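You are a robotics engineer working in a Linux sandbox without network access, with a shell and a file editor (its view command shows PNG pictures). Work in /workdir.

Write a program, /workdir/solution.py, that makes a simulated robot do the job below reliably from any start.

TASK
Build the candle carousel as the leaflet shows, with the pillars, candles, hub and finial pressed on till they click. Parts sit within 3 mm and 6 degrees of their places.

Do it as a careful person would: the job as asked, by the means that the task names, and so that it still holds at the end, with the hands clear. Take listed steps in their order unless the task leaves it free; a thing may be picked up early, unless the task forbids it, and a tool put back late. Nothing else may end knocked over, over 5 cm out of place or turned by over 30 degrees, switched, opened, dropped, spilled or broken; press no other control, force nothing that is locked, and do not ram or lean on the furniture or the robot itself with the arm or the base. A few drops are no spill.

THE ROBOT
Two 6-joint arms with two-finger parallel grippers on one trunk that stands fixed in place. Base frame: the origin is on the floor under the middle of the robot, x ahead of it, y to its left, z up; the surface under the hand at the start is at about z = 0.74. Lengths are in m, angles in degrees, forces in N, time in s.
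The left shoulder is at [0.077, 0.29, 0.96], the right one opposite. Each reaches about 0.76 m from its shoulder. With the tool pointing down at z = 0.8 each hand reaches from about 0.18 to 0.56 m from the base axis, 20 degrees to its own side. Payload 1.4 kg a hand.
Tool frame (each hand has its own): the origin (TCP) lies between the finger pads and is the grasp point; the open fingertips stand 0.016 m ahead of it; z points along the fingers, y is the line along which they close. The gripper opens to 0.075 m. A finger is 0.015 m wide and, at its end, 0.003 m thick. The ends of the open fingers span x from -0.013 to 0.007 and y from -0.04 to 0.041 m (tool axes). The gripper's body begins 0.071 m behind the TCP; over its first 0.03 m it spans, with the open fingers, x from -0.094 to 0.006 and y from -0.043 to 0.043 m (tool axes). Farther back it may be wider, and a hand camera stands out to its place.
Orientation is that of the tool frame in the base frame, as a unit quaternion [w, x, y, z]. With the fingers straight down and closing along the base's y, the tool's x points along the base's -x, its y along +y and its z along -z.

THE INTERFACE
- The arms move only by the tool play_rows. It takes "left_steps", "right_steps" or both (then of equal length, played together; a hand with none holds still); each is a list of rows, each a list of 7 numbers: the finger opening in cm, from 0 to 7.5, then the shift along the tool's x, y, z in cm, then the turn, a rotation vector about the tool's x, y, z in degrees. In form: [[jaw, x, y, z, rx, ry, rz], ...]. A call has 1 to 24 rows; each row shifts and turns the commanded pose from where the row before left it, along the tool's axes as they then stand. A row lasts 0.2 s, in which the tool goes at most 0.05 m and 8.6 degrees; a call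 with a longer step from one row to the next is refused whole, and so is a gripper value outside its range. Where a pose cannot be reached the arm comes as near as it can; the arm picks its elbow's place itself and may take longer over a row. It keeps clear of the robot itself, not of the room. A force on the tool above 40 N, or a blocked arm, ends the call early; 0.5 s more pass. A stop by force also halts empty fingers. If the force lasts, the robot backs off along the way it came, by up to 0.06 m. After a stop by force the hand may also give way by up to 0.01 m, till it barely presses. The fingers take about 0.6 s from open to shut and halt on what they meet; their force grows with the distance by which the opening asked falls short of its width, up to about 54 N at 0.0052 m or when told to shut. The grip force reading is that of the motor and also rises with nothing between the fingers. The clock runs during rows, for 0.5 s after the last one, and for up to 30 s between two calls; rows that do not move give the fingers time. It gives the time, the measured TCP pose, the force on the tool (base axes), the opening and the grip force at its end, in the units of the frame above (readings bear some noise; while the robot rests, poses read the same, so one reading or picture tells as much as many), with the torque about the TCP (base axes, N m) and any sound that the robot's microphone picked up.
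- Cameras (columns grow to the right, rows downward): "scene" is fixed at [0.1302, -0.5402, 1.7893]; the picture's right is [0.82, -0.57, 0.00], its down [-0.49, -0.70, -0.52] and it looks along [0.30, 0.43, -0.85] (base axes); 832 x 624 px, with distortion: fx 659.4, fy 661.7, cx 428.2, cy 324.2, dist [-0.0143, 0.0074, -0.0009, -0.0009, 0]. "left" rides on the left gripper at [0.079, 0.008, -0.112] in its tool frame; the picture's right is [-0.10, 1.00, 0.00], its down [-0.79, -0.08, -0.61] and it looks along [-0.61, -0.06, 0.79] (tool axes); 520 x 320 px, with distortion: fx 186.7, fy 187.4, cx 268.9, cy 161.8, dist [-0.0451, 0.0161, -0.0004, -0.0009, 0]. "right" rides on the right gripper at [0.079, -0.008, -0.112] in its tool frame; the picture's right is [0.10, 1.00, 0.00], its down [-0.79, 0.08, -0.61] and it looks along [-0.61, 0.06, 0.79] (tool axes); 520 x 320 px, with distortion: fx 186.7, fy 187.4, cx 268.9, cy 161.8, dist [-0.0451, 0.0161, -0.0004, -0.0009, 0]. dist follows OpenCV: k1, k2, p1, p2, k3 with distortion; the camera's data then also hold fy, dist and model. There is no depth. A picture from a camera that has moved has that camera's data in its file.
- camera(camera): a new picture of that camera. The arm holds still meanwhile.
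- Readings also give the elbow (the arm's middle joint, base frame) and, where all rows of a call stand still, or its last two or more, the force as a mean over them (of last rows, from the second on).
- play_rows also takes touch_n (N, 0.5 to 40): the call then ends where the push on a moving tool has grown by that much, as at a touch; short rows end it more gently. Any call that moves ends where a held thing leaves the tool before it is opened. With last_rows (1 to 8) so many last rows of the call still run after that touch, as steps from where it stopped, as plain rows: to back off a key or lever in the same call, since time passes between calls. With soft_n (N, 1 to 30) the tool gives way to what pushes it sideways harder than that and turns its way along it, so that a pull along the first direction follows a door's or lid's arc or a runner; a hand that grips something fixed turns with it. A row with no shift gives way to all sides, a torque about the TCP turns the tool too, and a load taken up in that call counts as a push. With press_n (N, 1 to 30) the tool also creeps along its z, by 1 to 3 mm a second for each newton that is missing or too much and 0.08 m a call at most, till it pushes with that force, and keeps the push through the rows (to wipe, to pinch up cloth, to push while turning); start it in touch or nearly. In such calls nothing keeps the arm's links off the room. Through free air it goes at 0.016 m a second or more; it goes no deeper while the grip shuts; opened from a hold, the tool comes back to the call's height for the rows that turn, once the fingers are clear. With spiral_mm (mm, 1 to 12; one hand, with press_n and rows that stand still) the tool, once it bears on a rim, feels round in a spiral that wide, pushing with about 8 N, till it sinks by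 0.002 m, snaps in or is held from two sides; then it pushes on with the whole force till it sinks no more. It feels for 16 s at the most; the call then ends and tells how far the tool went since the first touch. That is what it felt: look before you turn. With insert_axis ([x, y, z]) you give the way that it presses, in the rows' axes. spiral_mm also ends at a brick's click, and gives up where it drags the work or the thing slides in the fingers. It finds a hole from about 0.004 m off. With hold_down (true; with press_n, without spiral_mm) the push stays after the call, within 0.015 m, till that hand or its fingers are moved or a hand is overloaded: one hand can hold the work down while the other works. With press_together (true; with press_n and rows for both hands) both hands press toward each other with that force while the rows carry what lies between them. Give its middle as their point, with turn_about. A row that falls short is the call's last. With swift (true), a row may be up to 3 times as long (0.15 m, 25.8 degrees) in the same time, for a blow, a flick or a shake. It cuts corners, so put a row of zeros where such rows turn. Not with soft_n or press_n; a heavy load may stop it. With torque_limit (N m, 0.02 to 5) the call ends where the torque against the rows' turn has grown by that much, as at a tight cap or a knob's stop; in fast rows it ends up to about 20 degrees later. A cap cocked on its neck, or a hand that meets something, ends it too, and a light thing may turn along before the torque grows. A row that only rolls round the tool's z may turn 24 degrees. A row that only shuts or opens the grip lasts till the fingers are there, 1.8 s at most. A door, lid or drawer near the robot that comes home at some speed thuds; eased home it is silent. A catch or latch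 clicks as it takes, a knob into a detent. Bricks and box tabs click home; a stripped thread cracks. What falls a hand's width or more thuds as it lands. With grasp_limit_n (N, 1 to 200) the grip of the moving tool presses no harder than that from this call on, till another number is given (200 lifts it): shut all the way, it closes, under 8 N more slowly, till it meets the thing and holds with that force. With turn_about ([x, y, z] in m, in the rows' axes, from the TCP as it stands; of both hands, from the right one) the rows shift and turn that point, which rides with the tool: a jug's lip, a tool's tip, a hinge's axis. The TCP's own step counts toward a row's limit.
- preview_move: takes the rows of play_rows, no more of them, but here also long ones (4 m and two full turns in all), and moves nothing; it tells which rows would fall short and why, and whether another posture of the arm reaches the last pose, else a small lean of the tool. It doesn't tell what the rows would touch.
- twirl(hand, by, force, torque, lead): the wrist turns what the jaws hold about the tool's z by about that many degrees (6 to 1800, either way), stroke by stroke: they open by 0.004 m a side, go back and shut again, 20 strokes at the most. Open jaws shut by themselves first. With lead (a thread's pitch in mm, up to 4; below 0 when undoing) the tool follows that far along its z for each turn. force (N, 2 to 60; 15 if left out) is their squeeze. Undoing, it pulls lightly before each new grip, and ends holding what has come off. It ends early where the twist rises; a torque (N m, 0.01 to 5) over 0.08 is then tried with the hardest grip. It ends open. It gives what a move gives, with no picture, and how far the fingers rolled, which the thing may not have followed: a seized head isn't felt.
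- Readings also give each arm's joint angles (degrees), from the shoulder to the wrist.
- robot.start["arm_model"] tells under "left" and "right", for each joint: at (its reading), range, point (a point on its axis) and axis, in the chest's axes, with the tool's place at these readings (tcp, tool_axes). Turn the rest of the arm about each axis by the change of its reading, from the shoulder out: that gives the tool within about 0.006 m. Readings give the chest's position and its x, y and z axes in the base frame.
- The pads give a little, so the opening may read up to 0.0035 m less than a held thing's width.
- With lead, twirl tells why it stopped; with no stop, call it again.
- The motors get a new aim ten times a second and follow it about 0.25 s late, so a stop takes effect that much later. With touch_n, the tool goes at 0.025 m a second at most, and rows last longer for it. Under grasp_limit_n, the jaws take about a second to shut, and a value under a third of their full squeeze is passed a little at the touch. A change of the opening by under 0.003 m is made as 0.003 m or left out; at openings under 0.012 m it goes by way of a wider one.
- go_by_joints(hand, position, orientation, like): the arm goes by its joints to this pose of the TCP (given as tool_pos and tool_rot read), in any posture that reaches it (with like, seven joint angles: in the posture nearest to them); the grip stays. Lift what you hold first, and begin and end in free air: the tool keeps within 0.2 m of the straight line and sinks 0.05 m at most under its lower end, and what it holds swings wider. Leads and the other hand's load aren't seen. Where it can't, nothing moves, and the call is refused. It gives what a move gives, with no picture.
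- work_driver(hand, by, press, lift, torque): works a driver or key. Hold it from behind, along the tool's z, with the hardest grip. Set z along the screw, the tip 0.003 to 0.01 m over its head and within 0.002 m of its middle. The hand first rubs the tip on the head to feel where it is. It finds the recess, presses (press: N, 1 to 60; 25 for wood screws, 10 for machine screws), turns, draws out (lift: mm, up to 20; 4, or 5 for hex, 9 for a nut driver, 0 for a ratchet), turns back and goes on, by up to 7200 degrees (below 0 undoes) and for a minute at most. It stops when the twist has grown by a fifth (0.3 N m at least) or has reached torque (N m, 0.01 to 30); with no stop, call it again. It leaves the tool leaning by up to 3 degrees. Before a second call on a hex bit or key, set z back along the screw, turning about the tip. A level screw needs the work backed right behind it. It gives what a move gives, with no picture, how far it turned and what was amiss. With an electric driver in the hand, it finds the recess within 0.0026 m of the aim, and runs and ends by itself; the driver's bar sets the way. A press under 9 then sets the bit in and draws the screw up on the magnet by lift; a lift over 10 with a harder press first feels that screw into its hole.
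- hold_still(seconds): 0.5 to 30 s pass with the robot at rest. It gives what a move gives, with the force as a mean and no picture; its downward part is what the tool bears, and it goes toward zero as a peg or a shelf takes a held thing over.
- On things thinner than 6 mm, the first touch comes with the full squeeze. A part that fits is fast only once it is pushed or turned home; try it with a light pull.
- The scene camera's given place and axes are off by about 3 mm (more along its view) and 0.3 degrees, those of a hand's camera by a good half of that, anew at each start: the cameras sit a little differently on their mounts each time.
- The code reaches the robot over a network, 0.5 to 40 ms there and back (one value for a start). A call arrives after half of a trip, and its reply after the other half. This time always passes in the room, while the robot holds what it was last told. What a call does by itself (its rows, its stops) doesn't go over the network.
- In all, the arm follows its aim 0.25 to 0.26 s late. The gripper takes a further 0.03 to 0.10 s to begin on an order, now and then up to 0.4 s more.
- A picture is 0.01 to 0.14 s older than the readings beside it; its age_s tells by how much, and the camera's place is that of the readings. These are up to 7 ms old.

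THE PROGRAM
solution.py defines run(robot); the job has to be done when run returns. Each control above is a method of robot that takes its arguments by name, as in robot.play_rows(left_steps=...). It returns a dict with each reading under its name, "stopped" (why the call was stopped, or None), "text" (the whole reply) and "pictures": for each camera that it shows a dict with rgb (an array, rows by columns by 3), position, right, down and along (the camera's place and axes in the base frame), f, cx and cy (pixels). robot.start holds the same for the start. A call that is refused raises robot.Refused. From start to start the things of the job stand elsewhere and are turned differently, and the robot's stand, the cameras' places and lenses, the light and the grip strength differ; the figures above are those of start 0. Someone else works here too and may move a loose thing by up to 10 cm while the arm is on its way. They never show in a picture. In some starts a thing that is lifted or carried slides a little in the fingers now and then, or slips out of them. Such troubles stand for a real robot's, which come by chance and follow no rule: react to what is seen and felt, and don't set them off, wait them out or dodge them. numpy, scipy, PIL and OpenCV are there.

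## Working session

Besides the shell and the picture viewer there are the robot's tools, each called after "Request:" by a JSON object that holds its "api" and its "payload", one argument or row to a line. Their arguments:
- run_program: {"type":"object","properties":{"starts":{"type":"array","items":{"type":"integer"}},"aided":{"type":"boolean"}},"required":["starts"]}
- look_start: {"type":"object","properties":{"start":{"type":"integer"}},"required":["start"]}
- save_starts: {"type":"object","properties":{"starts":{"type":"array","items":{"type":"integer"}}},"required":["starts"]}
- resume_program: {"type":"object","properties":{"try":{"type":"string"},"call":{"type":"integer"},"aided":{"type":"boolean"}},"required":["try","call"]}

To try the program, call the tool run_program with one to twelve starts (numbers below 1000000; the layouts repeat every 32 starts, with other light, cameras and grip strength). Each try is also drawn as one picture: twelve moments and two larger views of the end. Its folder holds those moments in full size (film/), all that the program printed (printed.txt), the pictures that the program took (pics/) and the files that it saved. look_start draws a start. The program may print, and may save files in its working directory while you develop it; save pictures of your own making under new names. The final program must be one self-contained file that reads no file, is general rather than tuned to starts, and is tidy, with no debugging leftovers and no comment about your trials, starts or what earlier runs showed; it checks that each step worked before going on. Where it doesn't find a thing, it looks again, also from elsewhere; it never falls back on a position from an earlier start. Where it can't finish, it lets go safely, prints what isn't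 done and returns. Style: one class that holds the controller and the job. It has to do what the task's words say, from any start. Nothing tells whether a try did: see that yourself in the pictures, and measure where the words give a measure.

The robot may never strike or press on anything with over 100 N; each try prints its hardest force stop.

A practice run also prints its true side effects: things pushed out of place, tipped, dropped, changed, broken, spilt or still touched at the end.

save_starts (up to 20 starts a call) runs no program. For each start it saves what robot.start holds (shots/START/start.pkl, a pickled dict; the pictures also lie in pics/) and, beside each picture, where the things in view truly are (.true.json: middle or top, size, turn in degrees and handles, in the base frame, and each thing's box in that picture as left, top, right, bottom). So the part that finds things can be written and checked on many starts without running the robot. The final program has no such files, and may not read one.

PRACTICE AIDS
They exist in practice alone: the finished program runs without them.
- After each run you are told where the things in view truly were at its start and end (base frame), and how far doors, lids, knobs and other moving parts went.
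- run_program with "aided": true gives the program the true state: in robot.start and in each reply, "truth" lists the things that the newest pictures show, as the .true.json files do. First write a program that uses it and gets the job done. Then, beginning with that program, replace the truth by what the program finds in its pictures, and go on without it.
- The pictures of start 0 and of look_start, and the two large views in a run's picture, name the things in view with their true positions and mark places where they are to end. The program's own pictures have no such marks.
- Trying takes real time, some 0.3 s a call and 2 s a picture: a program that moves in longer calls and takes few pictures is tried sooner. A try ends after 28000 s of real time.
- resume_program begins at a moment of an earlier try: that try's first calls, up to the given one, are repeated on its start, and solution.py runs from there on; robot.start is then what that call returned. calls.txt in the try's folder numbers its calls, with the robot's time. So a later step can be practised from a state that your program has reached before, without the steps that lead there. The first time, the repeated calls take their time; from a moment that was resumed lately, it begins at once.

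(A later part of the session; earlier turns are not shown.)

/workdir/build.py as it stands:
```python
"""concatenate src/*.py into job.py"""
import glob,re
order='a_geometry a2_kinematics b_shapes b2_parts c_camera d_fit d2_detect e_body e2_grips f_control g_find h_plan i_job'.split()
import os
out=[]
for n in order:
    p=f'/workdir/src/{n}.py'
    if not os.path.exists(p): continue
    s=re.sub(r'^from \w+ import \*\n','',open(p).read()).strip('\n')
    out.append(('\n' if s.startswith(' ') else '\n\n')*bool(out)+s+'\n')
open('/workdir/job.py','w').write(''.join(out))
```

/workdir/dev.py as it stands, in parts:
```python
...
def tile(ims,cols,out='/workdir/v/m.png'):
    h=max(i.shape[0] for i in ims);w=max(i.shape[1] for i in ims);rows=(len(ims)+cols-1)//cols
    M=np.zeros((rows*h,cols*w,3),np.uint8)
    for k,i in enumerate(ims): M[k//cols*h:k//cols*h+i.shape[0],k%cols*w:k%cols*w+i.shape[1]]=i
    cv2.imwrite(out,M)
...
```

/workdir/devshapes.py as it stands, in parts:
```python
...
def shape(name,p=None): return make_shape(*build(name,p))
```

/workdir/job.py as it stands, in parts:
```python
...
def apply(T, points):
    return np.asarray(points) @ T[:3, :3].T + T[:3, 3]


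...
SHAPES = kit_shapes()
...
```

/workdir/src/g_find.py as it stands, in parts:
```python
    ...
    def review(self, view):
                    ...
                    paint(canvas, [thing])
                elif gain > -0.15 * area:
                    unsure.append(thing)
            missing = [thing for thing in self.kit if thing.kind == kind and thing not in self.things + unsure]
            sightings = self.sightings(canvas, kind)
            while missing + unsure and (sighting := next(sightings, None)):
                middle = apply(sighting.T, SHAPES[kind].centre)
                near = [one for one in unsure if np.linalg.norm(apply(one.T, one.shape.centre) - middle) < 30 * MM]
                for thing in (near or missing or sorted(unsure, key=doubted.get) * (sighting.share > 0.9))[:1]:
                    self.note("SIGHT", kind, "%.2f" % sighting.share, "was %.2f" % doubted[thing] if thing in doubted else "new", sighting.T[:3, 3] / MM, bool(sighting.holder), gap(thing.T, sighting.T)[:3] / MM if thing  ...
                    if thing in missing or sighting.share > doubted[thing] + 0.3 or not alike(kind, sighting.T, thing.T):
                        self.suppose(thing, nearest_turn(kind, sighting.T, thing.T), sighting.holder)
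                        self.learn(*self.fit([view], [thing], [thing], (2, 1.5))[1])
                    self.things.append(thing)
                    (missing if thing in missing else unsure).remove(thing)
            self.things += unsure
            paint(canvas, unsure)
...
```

```bash
cd /workdir && cat dev.py mock.py show.py t_rep.py; cat solution.py; ls data
```

```text
"""development helpers: logging subclass, overlays"""
import sys,os,time,pickle; sys.path.insert(0,'/workdir')
from job import *
np.set_printoptions(precision=1,suppress=True,linewidth=190)
def draw(view,things,scale=2,crop=None,only=None,col=(0,255,255)):
    im=cv2.resize(np.clip(view.image[...,::-1],0,255).astype(np.uint8),None,fx=scale,fy=scale,interpolation=cv2.INTER_CUBIC)
    eye=view.T[:3,3]; solids=[(t.shape,t.T) for t in things]
    for t,(sh,T) in zip(things,solids):
        if only is not None and t not in only: continue
        p,_=outline_points(sh,apply(inv(T),eye)); p=apply(T,p)
        uv=project(view,p); ok=in_picture(view,uv)
        if not ok.any(): continue
        p=p[ok];uv=uv[ok]
        dep=cast(solids,eye,unit(p-eye))[0]
        for u in uv[dep>np.linalg.norm(p-eye,axis=1)-1e-3]:
            x,y=np.round((u+0.5)*scale-0.5).astype(int); im[y:y+1+(scale>4),x:x+1+(scale>4)]=col
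    if crop is not None:
        x,y,w=crop; pad=int(w*scale)+2
        im=cv2.copyMakeBorder(im,pad,pad,pad,pad,0); x0=int((np.clip(x,0,view.image.shape[1])-w/2)*scale)+pad;y0=int((np.clip(y,0,view.image.shape[0])-w/2)*scale)+pad
        im=im[y0:y0+int(w*scale),x0:x0+int(w*scale)]
    return im
def tile(ims,cols,out='/workdir/v/m.png'):
    h=max(i.shape[0] for i in ims);w=max(i.shape[1] for i in ims);rows=(len(ims)+cols-1)//cols
    M=np.zeros((rows*h,cols*w,3),np.uint8)
    for k,i in enumerate(ims): M[k//cols*h:k//cols*h+i.shape[0],k%cols*w:k%cols*w+i.shape[1]]=i
    cv2.imwrite(out,M)
def extra(r):
    std=('t:','left_','right_','chest','left joints','right joints')
    return ' | '.join(l for l in r['text'].split('\n') if l and not l.startswith(std))
def mm(d): return np.r_[d[:3]/MM,d[3:]/DEG]
class Counted:
    def __init__(s,r): s.r=r; s.calls=0; s.start=r.start; s.Refused=r.Refused; s.spent=0
    def __getattr__(s,n):
        f=getattr(s.r,n)
        def g(*a,**k):
            s.calls+=1; t=time.time()
            try:
                s.last=f(*a,**k); return s.last
            finally: s.spent+=time.time()-t
        return g
class _P(pickle.Pickler):
    def persistent_id(s,o):
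        if isinstance(o,Shape):
            for k,v in _shapes().items():
                if v is o: return k
class _U(pickle.Unpickler):
    def persistent_load(s,k): return _shapes()[k]
def _shapes(): return {**SHAPES,'f0':FINGER_SHAPES[0],'f1':FINGER_SHAPES[1],'palm':PALM_SHAPE}
class Dev(Carousel):
    def checkpoint(s,name):
        d={k:v for k,v in s.__dict__.items() if k not in('robot','f','last')}; d['calls']=s.robot.calls
        _P(open(f'{name}.ck','wb')).dump(d); s.p('CHECKPOINT',name,'call',s.robot.calls,'real %.0f robot %.0f'%(time.time()-s.t0,s.robot.spent))
    @classmethod
    def restore(c,robot,path):
        s=c.__new__(c); s.__dict__.update(_U(open(path,'rb')).load()); s.robot=Counted(robot); s.robot.calls=s.calls; s.__dict__.setdefault('clicks',0); s.f=open('log.txt','w'); s.t0=time.time(); os.makedirs('looks',exist_ok=True)
        seen=set()
        def walk(o):
            if id(o) in seen: return
            seen.add(id(o))
            if isinstance(o,Frame) and len(o.rows): o.error=s.state[o.rows[0]:o.rows[-1]+1]
            if isinstance(o,(list,tuple,set)): [walk(x) for x in o]
            elif isinstance(o,dict): [walk(x) for x in list(o.values())+list(o)]
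            elif hasattr(o,'__dataclass_fields__') and not isinstance(o,Shape): [walk(x) for x in vars(o).values()]
        walk([v for k,v in s.__dict__.items() if k not in('robot','f')])
        if int(os.path.basename(os.path.dirname(path))[:3])<27:
            for a in s.arms:
                for j in ((0,5) if a.name=='left' else (4,)):
                    k=a.hand.rows[j]; s.state[k]*=-1; s.covariance[k]*=-1; s.covariance[:,k]*=-1
                a.hand.basis=error_basis(a,a.joints)
        return s
    verbose=True
    def __init__(s,robot):
        s.f=open('log.txt','w'); s.n=0; s.t0=time.time(); s.t=0; os.makedirs('looks',exist_ok=True)
        super().__init__(Counted(robot))
    def note(s,*a): s.p('  ',*a)
    def p(s,*a): print(f'[{s.t:.0f}]',*a,file=s.f,flush=True)
    def play(s,arm,targets,**o):
        try: r=super().play(arm,targets,**o)
        except Trouble:
            r=s.robot.last; s.p('HELD UP',r['stopped'],extra(r),arm.hand.T[:3,3]/MM,r[arm.name+'_ft_force']); raise
        s.t=r['t']; s.last=r
        pickle.dump((arm.name,arm.foot,arm.command,arm.hand.anchor,arm.hand.T,r[arm.name+'_ft_force'],r[arm.name+'_ft_torque'],r['t'],bool(o)),open('plays.pkl','ab'))
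        if s.verbose or extra(r): s.p(' play',arm.name[0],len(targets),o or '','at',arm.hand.T[:3,3]/MM,'w',round(arm.opening/MM,1),extra(r))
        return r
    def picture(s,arm=None):
        v=super().picture(arm); s.n+=1; v.cache['n']=s.n; return v
    def snap(s,v,tag=''):
        th=s.things+s.robot_parts
        pickle.dump(dict(image=np.clip(v.image,0,255).astype(np.uint8),K=v.K,dist=v.dist,T=v.T,tag=tag,things=[(t.kind,t.T) for t in th],hands=[a.hand.T for a in s.arms]),open(f'looks/{v.cache["n"]:03d}.pkl','wb'))
    def look(s,arm=None,*a,**k):
        before=arm.hand.T if arm else s.scene.T; t=time.time()
        v=super().look(arm,*a,**k); f=v.cache['found']
        s.p('LOOK',v.cache['n'],arm.name if arm else 'scene','moved',mm(gap(before,arm.hand.T if arm else s.scene.T)),'%.2fs'%(time.time()-t),' '.join('%s %.2f/%d'%(o.thing.kind[:4],*agreement([o])) for o in f if len(o.points)>15 and (agreement([o])[0]<.55 or arm and o.thing is arm.load)))
        s.snap(v); return v
def load_look(path):
    d=pickle.load(open(path,'rb')); v=View(d['image'].astype(np.float32),d['K'],d['dist'],Frame(d['T'])); th=[];k=0
    for kind,T in d['things']:
        sh=FINGER_SHAPES[k%2] if kind=='finger' else PALM_SHAPE if kind=='palm' else SHAPES[kind]; k+=kind=='finger'
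        th.append(Frame(T,None,kind,sh))
    return v,th,d
"""kinematic stand-in for the robot: catches crashes before a real run. Pictures are blank."""
import pickle,sys,os,copy; sys.path.insert(0,'/workdir')
from job import *
from types import SimpleNamespace as NS
class Mock:
    class Refused(Exception): pass
    def __init__(s,n=0):
        s.start=pickle.load(open(f'/workdir/shots/{n}/start.pkl','rb')); s.r={k:v for k,v in s.start.items() if k!='pictures'}
        s.cmd={h:tool_pose(s.start,h) for h in HANDS}; s.arm={h:NS(name=h,foot=np.add(s.start['chest position'],s.start['arm_model'][h]['point'][0])) for h in HANDS}
        s.r['text']=''; s.calls=0
    def play_rows(s,left_steps=None,right_steps=None,**o):
        s.calls+=1
        for h,rows in(('left',left_steps),('right',right_steps)):
            if not rows: continue
            assert 1<=len(rows)<=24
            for r in rows:
                assert np.linalg.norm(r[1:4])<=5 and np.linalg.norm(r[4:])<=8.6 and 0<=r[0]<=7.5,r
                s.cmd[h]=s.cmd[h]@pose(np.array(r[1:4])/100,rot(np.array(r[4:])*DEG))
                q,room=joints_for(s.arm[h],s.cmd[h])
                if room<-3*DEG: print('mock: out of range',h,q/DEG)
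            s.r[h+'_tool_pos']=s.cmd[h][:3,3].tolist(); s.r[h+'_tool_rot']=np.roll(Rotation.from_matrix(s.cmd[h][:3,:3]).as_quat(),1).tolist()
            s.r[h+'_joint angles']=np.insert(q/DEG,2,0).tolist(); s.r[h+'_opening']=max(r[0]/100,.012); n=len(rows)
        s.r['t']+=.5+.2*n
        return dict(s.r)
    def hold_still(s,seconds): return dict(s.r)
    def camera(s,camera): return dict(pictures={camera:s.start['pictures'][camera]|dict(rgb=np.full_like(s.start['pictures'][camera]['rgb'],100))})
def resumed(ck):
    import dev; d=dev._U(open(ck,'rb')).load(); m=Mock(0)
    for a in d['arms']:
        m.cmd[a.name]=a.command; m.play_rows(**{a.name+'_steps':[[a.jaw*100,0,0,0,0,0,0]]})
    return m
if __name__=='__main__':
    import solution,time; os.makedirs('/tmp/mock',exist_ok=True); os.chdir('/tmp/mock'); t=time.time(); a=(sys.argv+['0'])[1]; m=Mock(int(a)) if a.isdigit() else resumed('/workdir/'+a); solution.run(m); print('mock ok',m.calls,m.r['t'],time.time()-t)
"""show.py run cols scale n[:kind[:width]] ... -> v/m.png (suffix r on n = raw)"""
from dev import *
import glob
run=glob.glob(f'/workdir/runs/{int(sys.argv[1]):03d}_*')[0]; cols=int(sys.argv[2]); sc=float(sys.argv[3]); ims=[]
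for a in sys.argv[4:]:
    a=a.split(':'); raw=a[0].endswith('r'); v,th,d=load_look(f'{run}/looks/{int(a[0].rstrip("r")):03d}.pkl'); crop=None
    if len(a)>1:
        if a[1]=='tcp': p=min((H[:3,3] for H in d['hands']),key=lambda p:np.linalg.norm(project(v,p)-v.K[:2,2])+1000*np.linalg.norm(p-v.T[:3,3]))
        elif a[1] in 'LR': p=d['hands']['LR'.index(a[1])][:3,3]
        else:
            k=a[1].rstrip('0123456789'); t=[t for t in th if t.kind==k][int(a[1][len(k):] or 0)]; p=apply(t.T,t.shape.centre)
        crop=(*project(v,p),int(a[2]) if len(a)>2 else 120)
    im=draw(v,th,sc,crop,only=[] if raw else None); cv2.putText(im,a[0],(3,14),0,.5,(255,255,255)); ims.append(im)
tile(ims,cols)
"""offline replay of recorded surveys: t_rep.py [-v] [kind@view] starts"""
from t_det import *
class Stub:
    Refused=Exception
    def __init__(s,st): s.start=st
    def camera(s,camera): return s.next
def replay(n,verbose=False,probe=None):
    st,log=pickle.load(open(f'/workdir/data/s{n}.pkl','rb')); os.makedirs('/tmp/rep',exist_ok=True); os.chdir('/tmp/rep')
    r=Stub(st); s=Dev(r); t=time.time(); alltruth=[]; views=[]
    for name,k,rep in log:
        if name=='play_rows': s.read(rep)
        else:
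            r.next=rep; arm={'left':s.arms[0],'right':s.arms[1]}.get(k['camera']); s.tried=[]
            v=s.look(arm) if s.n else s.picture(); s.review(v); views.append((v,v.T,[(x,x.T) for x in s.things])); last=rep['truth']; alltruth+=[last]
            if probe and str(s.n)==probe[1]:
                for x in s.tried:
                    if x[0]==probe[0]: print(x[0],'%.2f %d %.2f %.2f %d'%x[1:6],x[6],x[7][:3,3]/MM,round(tilt_of(x[7])/DEG),round(yaw_of(x[7])/DEG))
                tile([draw(v,s.things,2)],1)
    print(n,'%.1fs'%(time.time()-t),'missing',[x.kind for x in s.kit if x not in s.things])
    errs=[]; last=list(last)
    for tr in alltruth[::-1]: last+=[t for t in tr if 'vane'!=t['name'] and all(np.linalg.norm(np.subtract(t['centre'],u['centre']))>.01 for u in last)]
    off=np.r_[([t for t in last if t['name']=='carousel base'][0]['centre']-s.kit[1].T[:3,3])[:2],0]
    for t in last:
        k=kind_of(t['name']); c=[(np.linalg.norm(apply(x.T@spin(a),np.array(CEN[k])*MM)+off-t['centre'])/MM,tilt_of(x.T)/DEG-t['tilt'],wrap(yaw_of(x.T)-t['yaw']*DEG)/DEG) for x in s.things if x.kind==k and k in CEN for a in (THIRDS if k=='yoke' else [0])]
        if c:
            d,ti,y=min(c)
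            if d>3 or abs(ti)>3 or k=='vane' and abs(y)>3: errs.append('%s %.0fmm t%.0f'%(k,d,ti)+(' y%.0f'%y)*(k=='vane'))
    print('   off',off[:2]/MM,errs)
    pickle.dump([(x.kind,x.T) for x in s.things],open(f'/workdir/data/w{n}.pkl','wb'))
    if verbose: print(os.popen("cut -c1-150 log.txt | sed 's/  */ /g' | grep -v 'new.*True'").read())
    return s,views
if __name__=='__main__':
    a=sys.argv[1:]; pr=[x.split('@') for x in a if '@' in x]
    for n in a:
        if n.isdigit(): replay(n,'-v' in a,pr[0] if pr else None)
import sys; sys.path.insert(0,'/workdir')
from dev import *
import traceback
class Rec:
    def __init__(s,r): s.r=r; s.start=r.start; s.Refused=r.Refused; s.log=[]
    def __getattr__(s,n):
        def g(**k):
            r=getattr(s.r,n)(**k); s.log.append((n,k,r)); return r
        return g
def run(robot):
    rec=Rec(robot); s=Dev(rec); s.verbose=False
    try: s.survey(); s.look()
    except Exception: s.p(traceback.format_exc())
    print('missing',[t.kind for t in s.kit if t not in s.things],'%.0fs'%(time.time()-s.t0))
    if 'start' in os.getcwd(): pickle.dump((robot.start,rec.log),open('/workdir/data/s%s.pkl'%os.getcwd().split('start')[-1],'wb'))
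0.pkl
1.pkl
10.pkl
13.pkl
14.pkl
2.pkl
21.pkl
22.pkl
3.pkl
6.pkl
s14.pkl
s21.pkl
s22.pkl
s3.pkl
s5.pkl
w0.pkl
w1.pkl
w10.pkl
w11.pkl
w12.pkl
w13.pkl
w14.pkl
w15.pkl
w17.pkl
w19.pkl
w2.pkl
w21.pkl
w22.pkl
w3.pkl
w4.pkl
w5.pkl
w6.pkl
w7.pkl
w8.pkl
w9.pkl
```

```bash
cd /workdir && sed -i 's/sorted(unsure, key=doubted.get) \* (sighting.share > 0.9))/sorted(unsure, key=doubted.get) * bool(sighting.share > 0.9))/' src/g_find.py && python3 build.py && export OMP_NUM_THREADS=1 && (python3 mkworld.py 16 18 20 22 24 26 28 30 > /tmp/e.txt 2>&1 & python3 mkworld.py 23 25 27 29 31 > /tmp/o.txt 2>&1; wait); cat /tmp/e.txt /tmp/o.txt; python3 -c "
import pickle
for n in range(32):
    w=pickle.load(open(f'data/w{n}.pkl','rb')); print(n,type(w).__name__,len(w[0]),end='; ')"
```

```text
16 missed [] still []
18 missed ['block'] still ['block']
20 missed ['vane'] still []
22 13.3s missing []
   off [5.9 2.9] ['vane 2mm t-3 y-0']
22 missed [] still []
24 missed ['leaflet', 'block'] still ['leaflet', 'block']
26 missed [] still []
28 missed ['vane'] still []
30 missed [] still []
23 missed ['pillar'] still ['pillar']
25 missed [] still []
27 missed [] still []
29 missed [] still []
31 missed [] still []
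0 tuple 24; 1 tuple 24; 2 tuple 24; 3 tuple 24; 4 tuple 24; 5 tuple 24; 6 tuple 24; 7 tuple 24; 8 tuple 24; 9 tuple 24; 10 tuple 24; 11 tuple 24; 12 tuple 24; 13 tuple 24; 14 list 2; 15 tuple 24; 16 tuple 24; 17 tuple 24; 18 tuple 23; 19 tuple 23; 20 tuple 24; 21 tuple 24; 22 tuple 24; 23 tuple 23; 24 tuple 22; 25 tuple 24; 26 tuple 24; 27 tuple 24; 28 tuple 24; 29 tuple 24; 30 tuple 24; 31 tuple 24; 
```

View /workdir/start0/pics/000_scene.png

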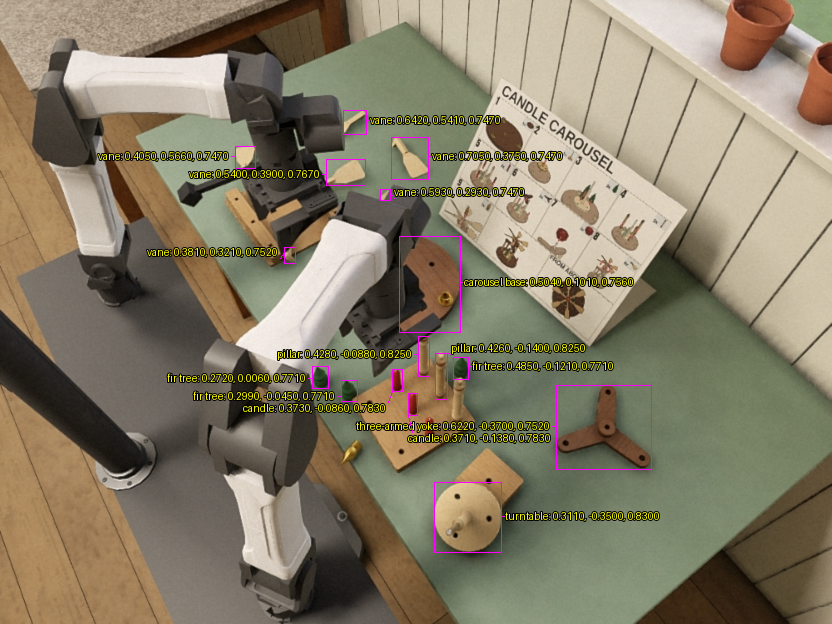

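```bash
cd /workdir && export OMP_NUM_THREADS=1 && python3 mkworld.py 14 && cat > topview.py <<'E'
from dev import *
def top(W,table,S=420,extra=()):
    im=np.full((int(.85*S),int(1.45*S),3),70,np.uint8); px=lambda p:np.c_[(.8-p[:,1])*S,(.92-p[:,0])*S].astype(np.int32)
    cv2.rectangle(im,*[tuple(map(int,x)) for x in px(table)],(100,125,100),-1)
    for y in(.3,-.3):
        for r in(.48,.65): cv2.circle(im,tuple(map(int,px(np.array([[.06,y]]))[0])),int(r*S),(130,130,130),1)
    for k,T in sorted(W,key=lambda w:w[0] not in('base','tray','rack','block','leaflet')):
        p=apply(T,SHAPES[k].edge_points); c=dict(vane=(150,230,255),tree=(0,255,0),finial=(0,255,255),hub=(0,0,255),candle=(80,80,255),pillar=(255,255,255),yoke=(30,60,160),turntable=(255,200,100)).get(k,(40,80,110))
        for u in px(p):
            if 0<=u[1]<im.shape[0] and 0<=u[0]<im.shape[1]: im[u[1],u[0]]=c
    return im
if __name__=='__main__':
    ims=[]
    for n in sys.argv[1:]:
        W,t=pickle.load(open(f'data/w{n}.pkl','rb')); im=top(W,t,330); cv2.putText(im,n,(3,14),0,.5,(255,255,255)); ims.append(im)
    tile(ims,4)
E
python3 topview.py $(seq 0 15)
```

```text
14 13.6s missing []
   off [ 5.  -2.3] ['vane 2mm t-3 y1']
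14 missed [] still []
```

View /workdir/v/m.png

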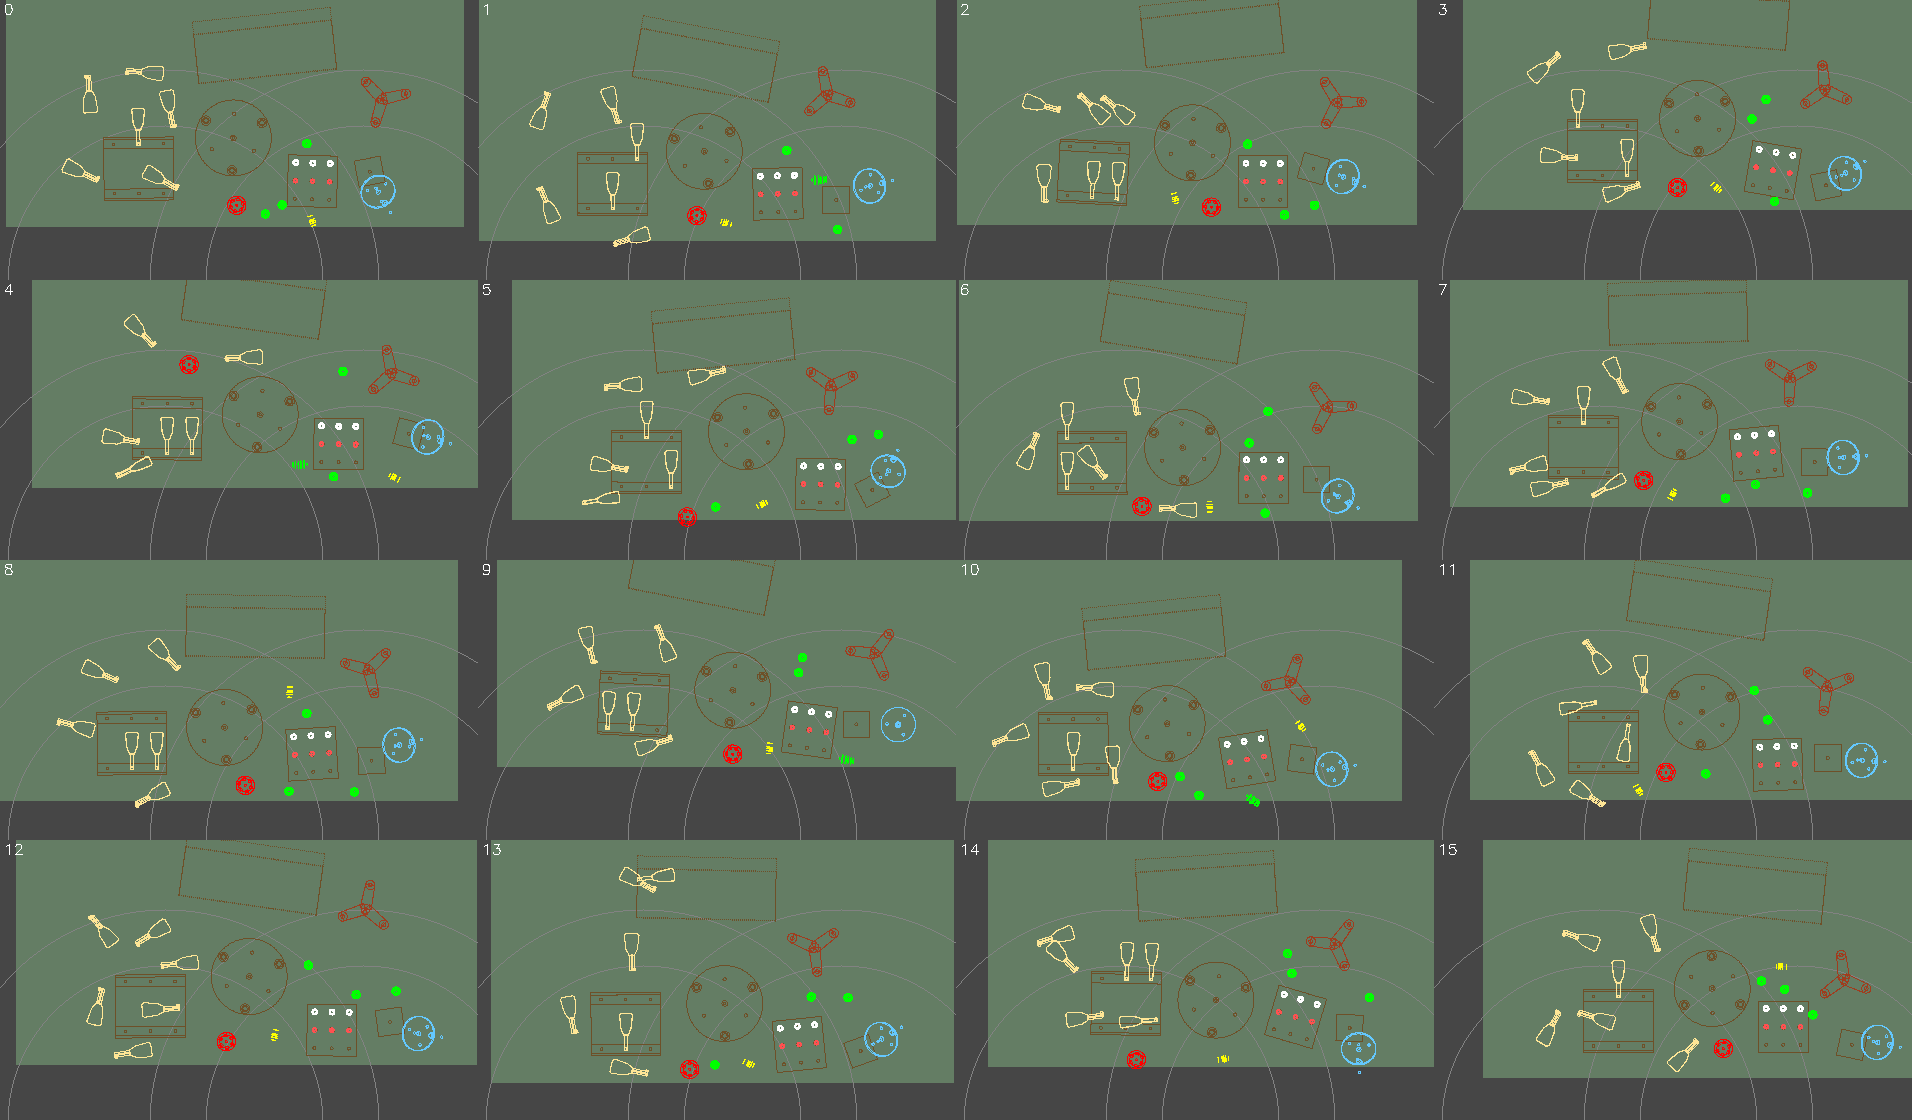

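```bash
cd /workdir && python3 topview.py $(seq 16 31) && cp v/m.png v/m2.png
```

```text
(no output)
```

View /workdir/v/m2.png

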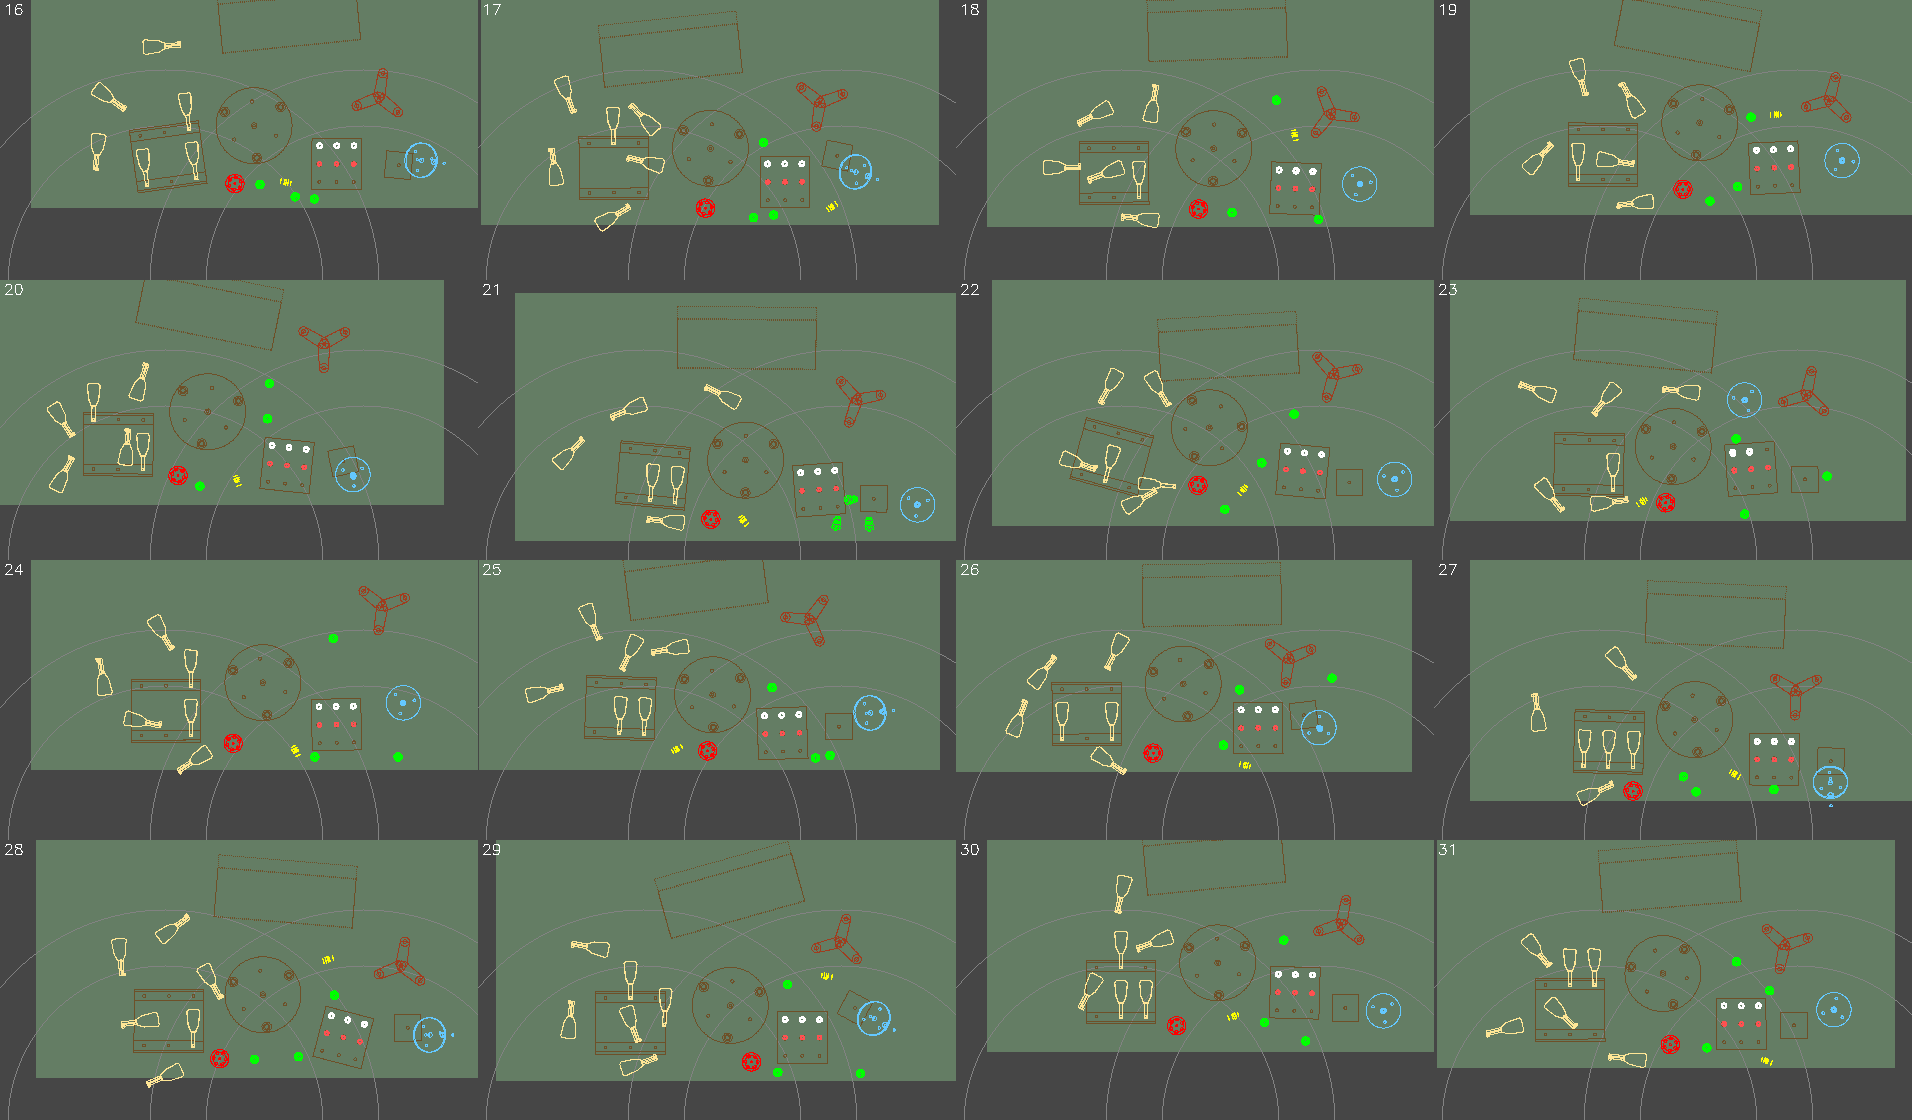

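```bash
cd /workdir && ls shots/13/pics
```

```text
000_left.json
000_left.png
000_left.true.json
000_right.json
000_right.png
000_right.true.json
000_scene.json
000_scene.png
000_scene.true.json
```

```bash
cd /workdir && export OMP_NUM_THREADS=1 && python3 mkworld.py 13 && cut -c1-140 /tmp/rep/log.txt | grep -v "pillar\|candle" | head -40
```

```text
13 missed [] still []
[0]    SIGHT tray 0.84 new [361.3 352.7 740. ] False 
[0]    SIGHT rack 0.95 new [ 300.3 -173.9  740. ] False 
[0]    SIGHT yoke 1.20 new [ 593.8 -219.3  740. ] False 
[0]    SIGHT block 0.73 new [ 279.8 -359.7  740. ] False 
[0]    SIGHT hub 1.12 new [224.9 158.6 739.3] False 
[0]    SIGHT vane 1.03 new [286.4 352.6 764.4] True 
[0]    SIGHT vane 1.27 new [528.5 331.9 751.4] False 
[0]    SIGHT vane 1.17 new [214.7 290.4 751.5] False 
[0]    SIGHT vane 0.79 new [801.8 312.5 752.5] False 
[0]    SIGHT vane 0.76 new [770.3 266.7 756.8] False 
[0]    SIGHT tree 1.18 new [ 445.  -209.7  739.4] False 
[0]    SIGHT tree 1.15 new [238.6  82.8 739.5] False 
[0]    SIGHT tree 0.99 new [ 442.1 -321.6  739.7] False 
[0] LOOK 2 left moved [-3.5  7.5  0.4  0.  -1.4  2.7] 0.70s 
[0]    SIGHT base 1.10 new [424.5  51.7 740. ] False 
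[0]    SIGHT turntable 1.04 new [ 309.4 -412.2  741.2] False 
[0]    SIGHT vane 1.21 new [339.5 506.6 753.7] False 
[0]    SIGHT finial 0.70 new [249.1  -6.4 747.2] False 
[0] LOOK 3 right moved [ 0.5 -1.3 -0.6 -2.4  3.4  0.4] 0.91s 
[0] LOOK 4 scene moved [ 2.2  1.7 -1.4 -0.   0.1  0. ] 0.49s yoke 0.09/40 tree 0.54/39
[0]    SIGHT leaflet 0.74 new [679.3 109.8 741. ] False 
[0]    DOUBT yoke 0.09/40 -0.04 1.00 [ 593.7 -219.5  740. ]
[0]    DOUBT tree 0.03/13 -0.02 1.00 [ 444.8 -209.8  739.6]
[0]    DOUBT tree 0.54/39 0.22 1.00 [ 442.2 -321.6  739.8]
```

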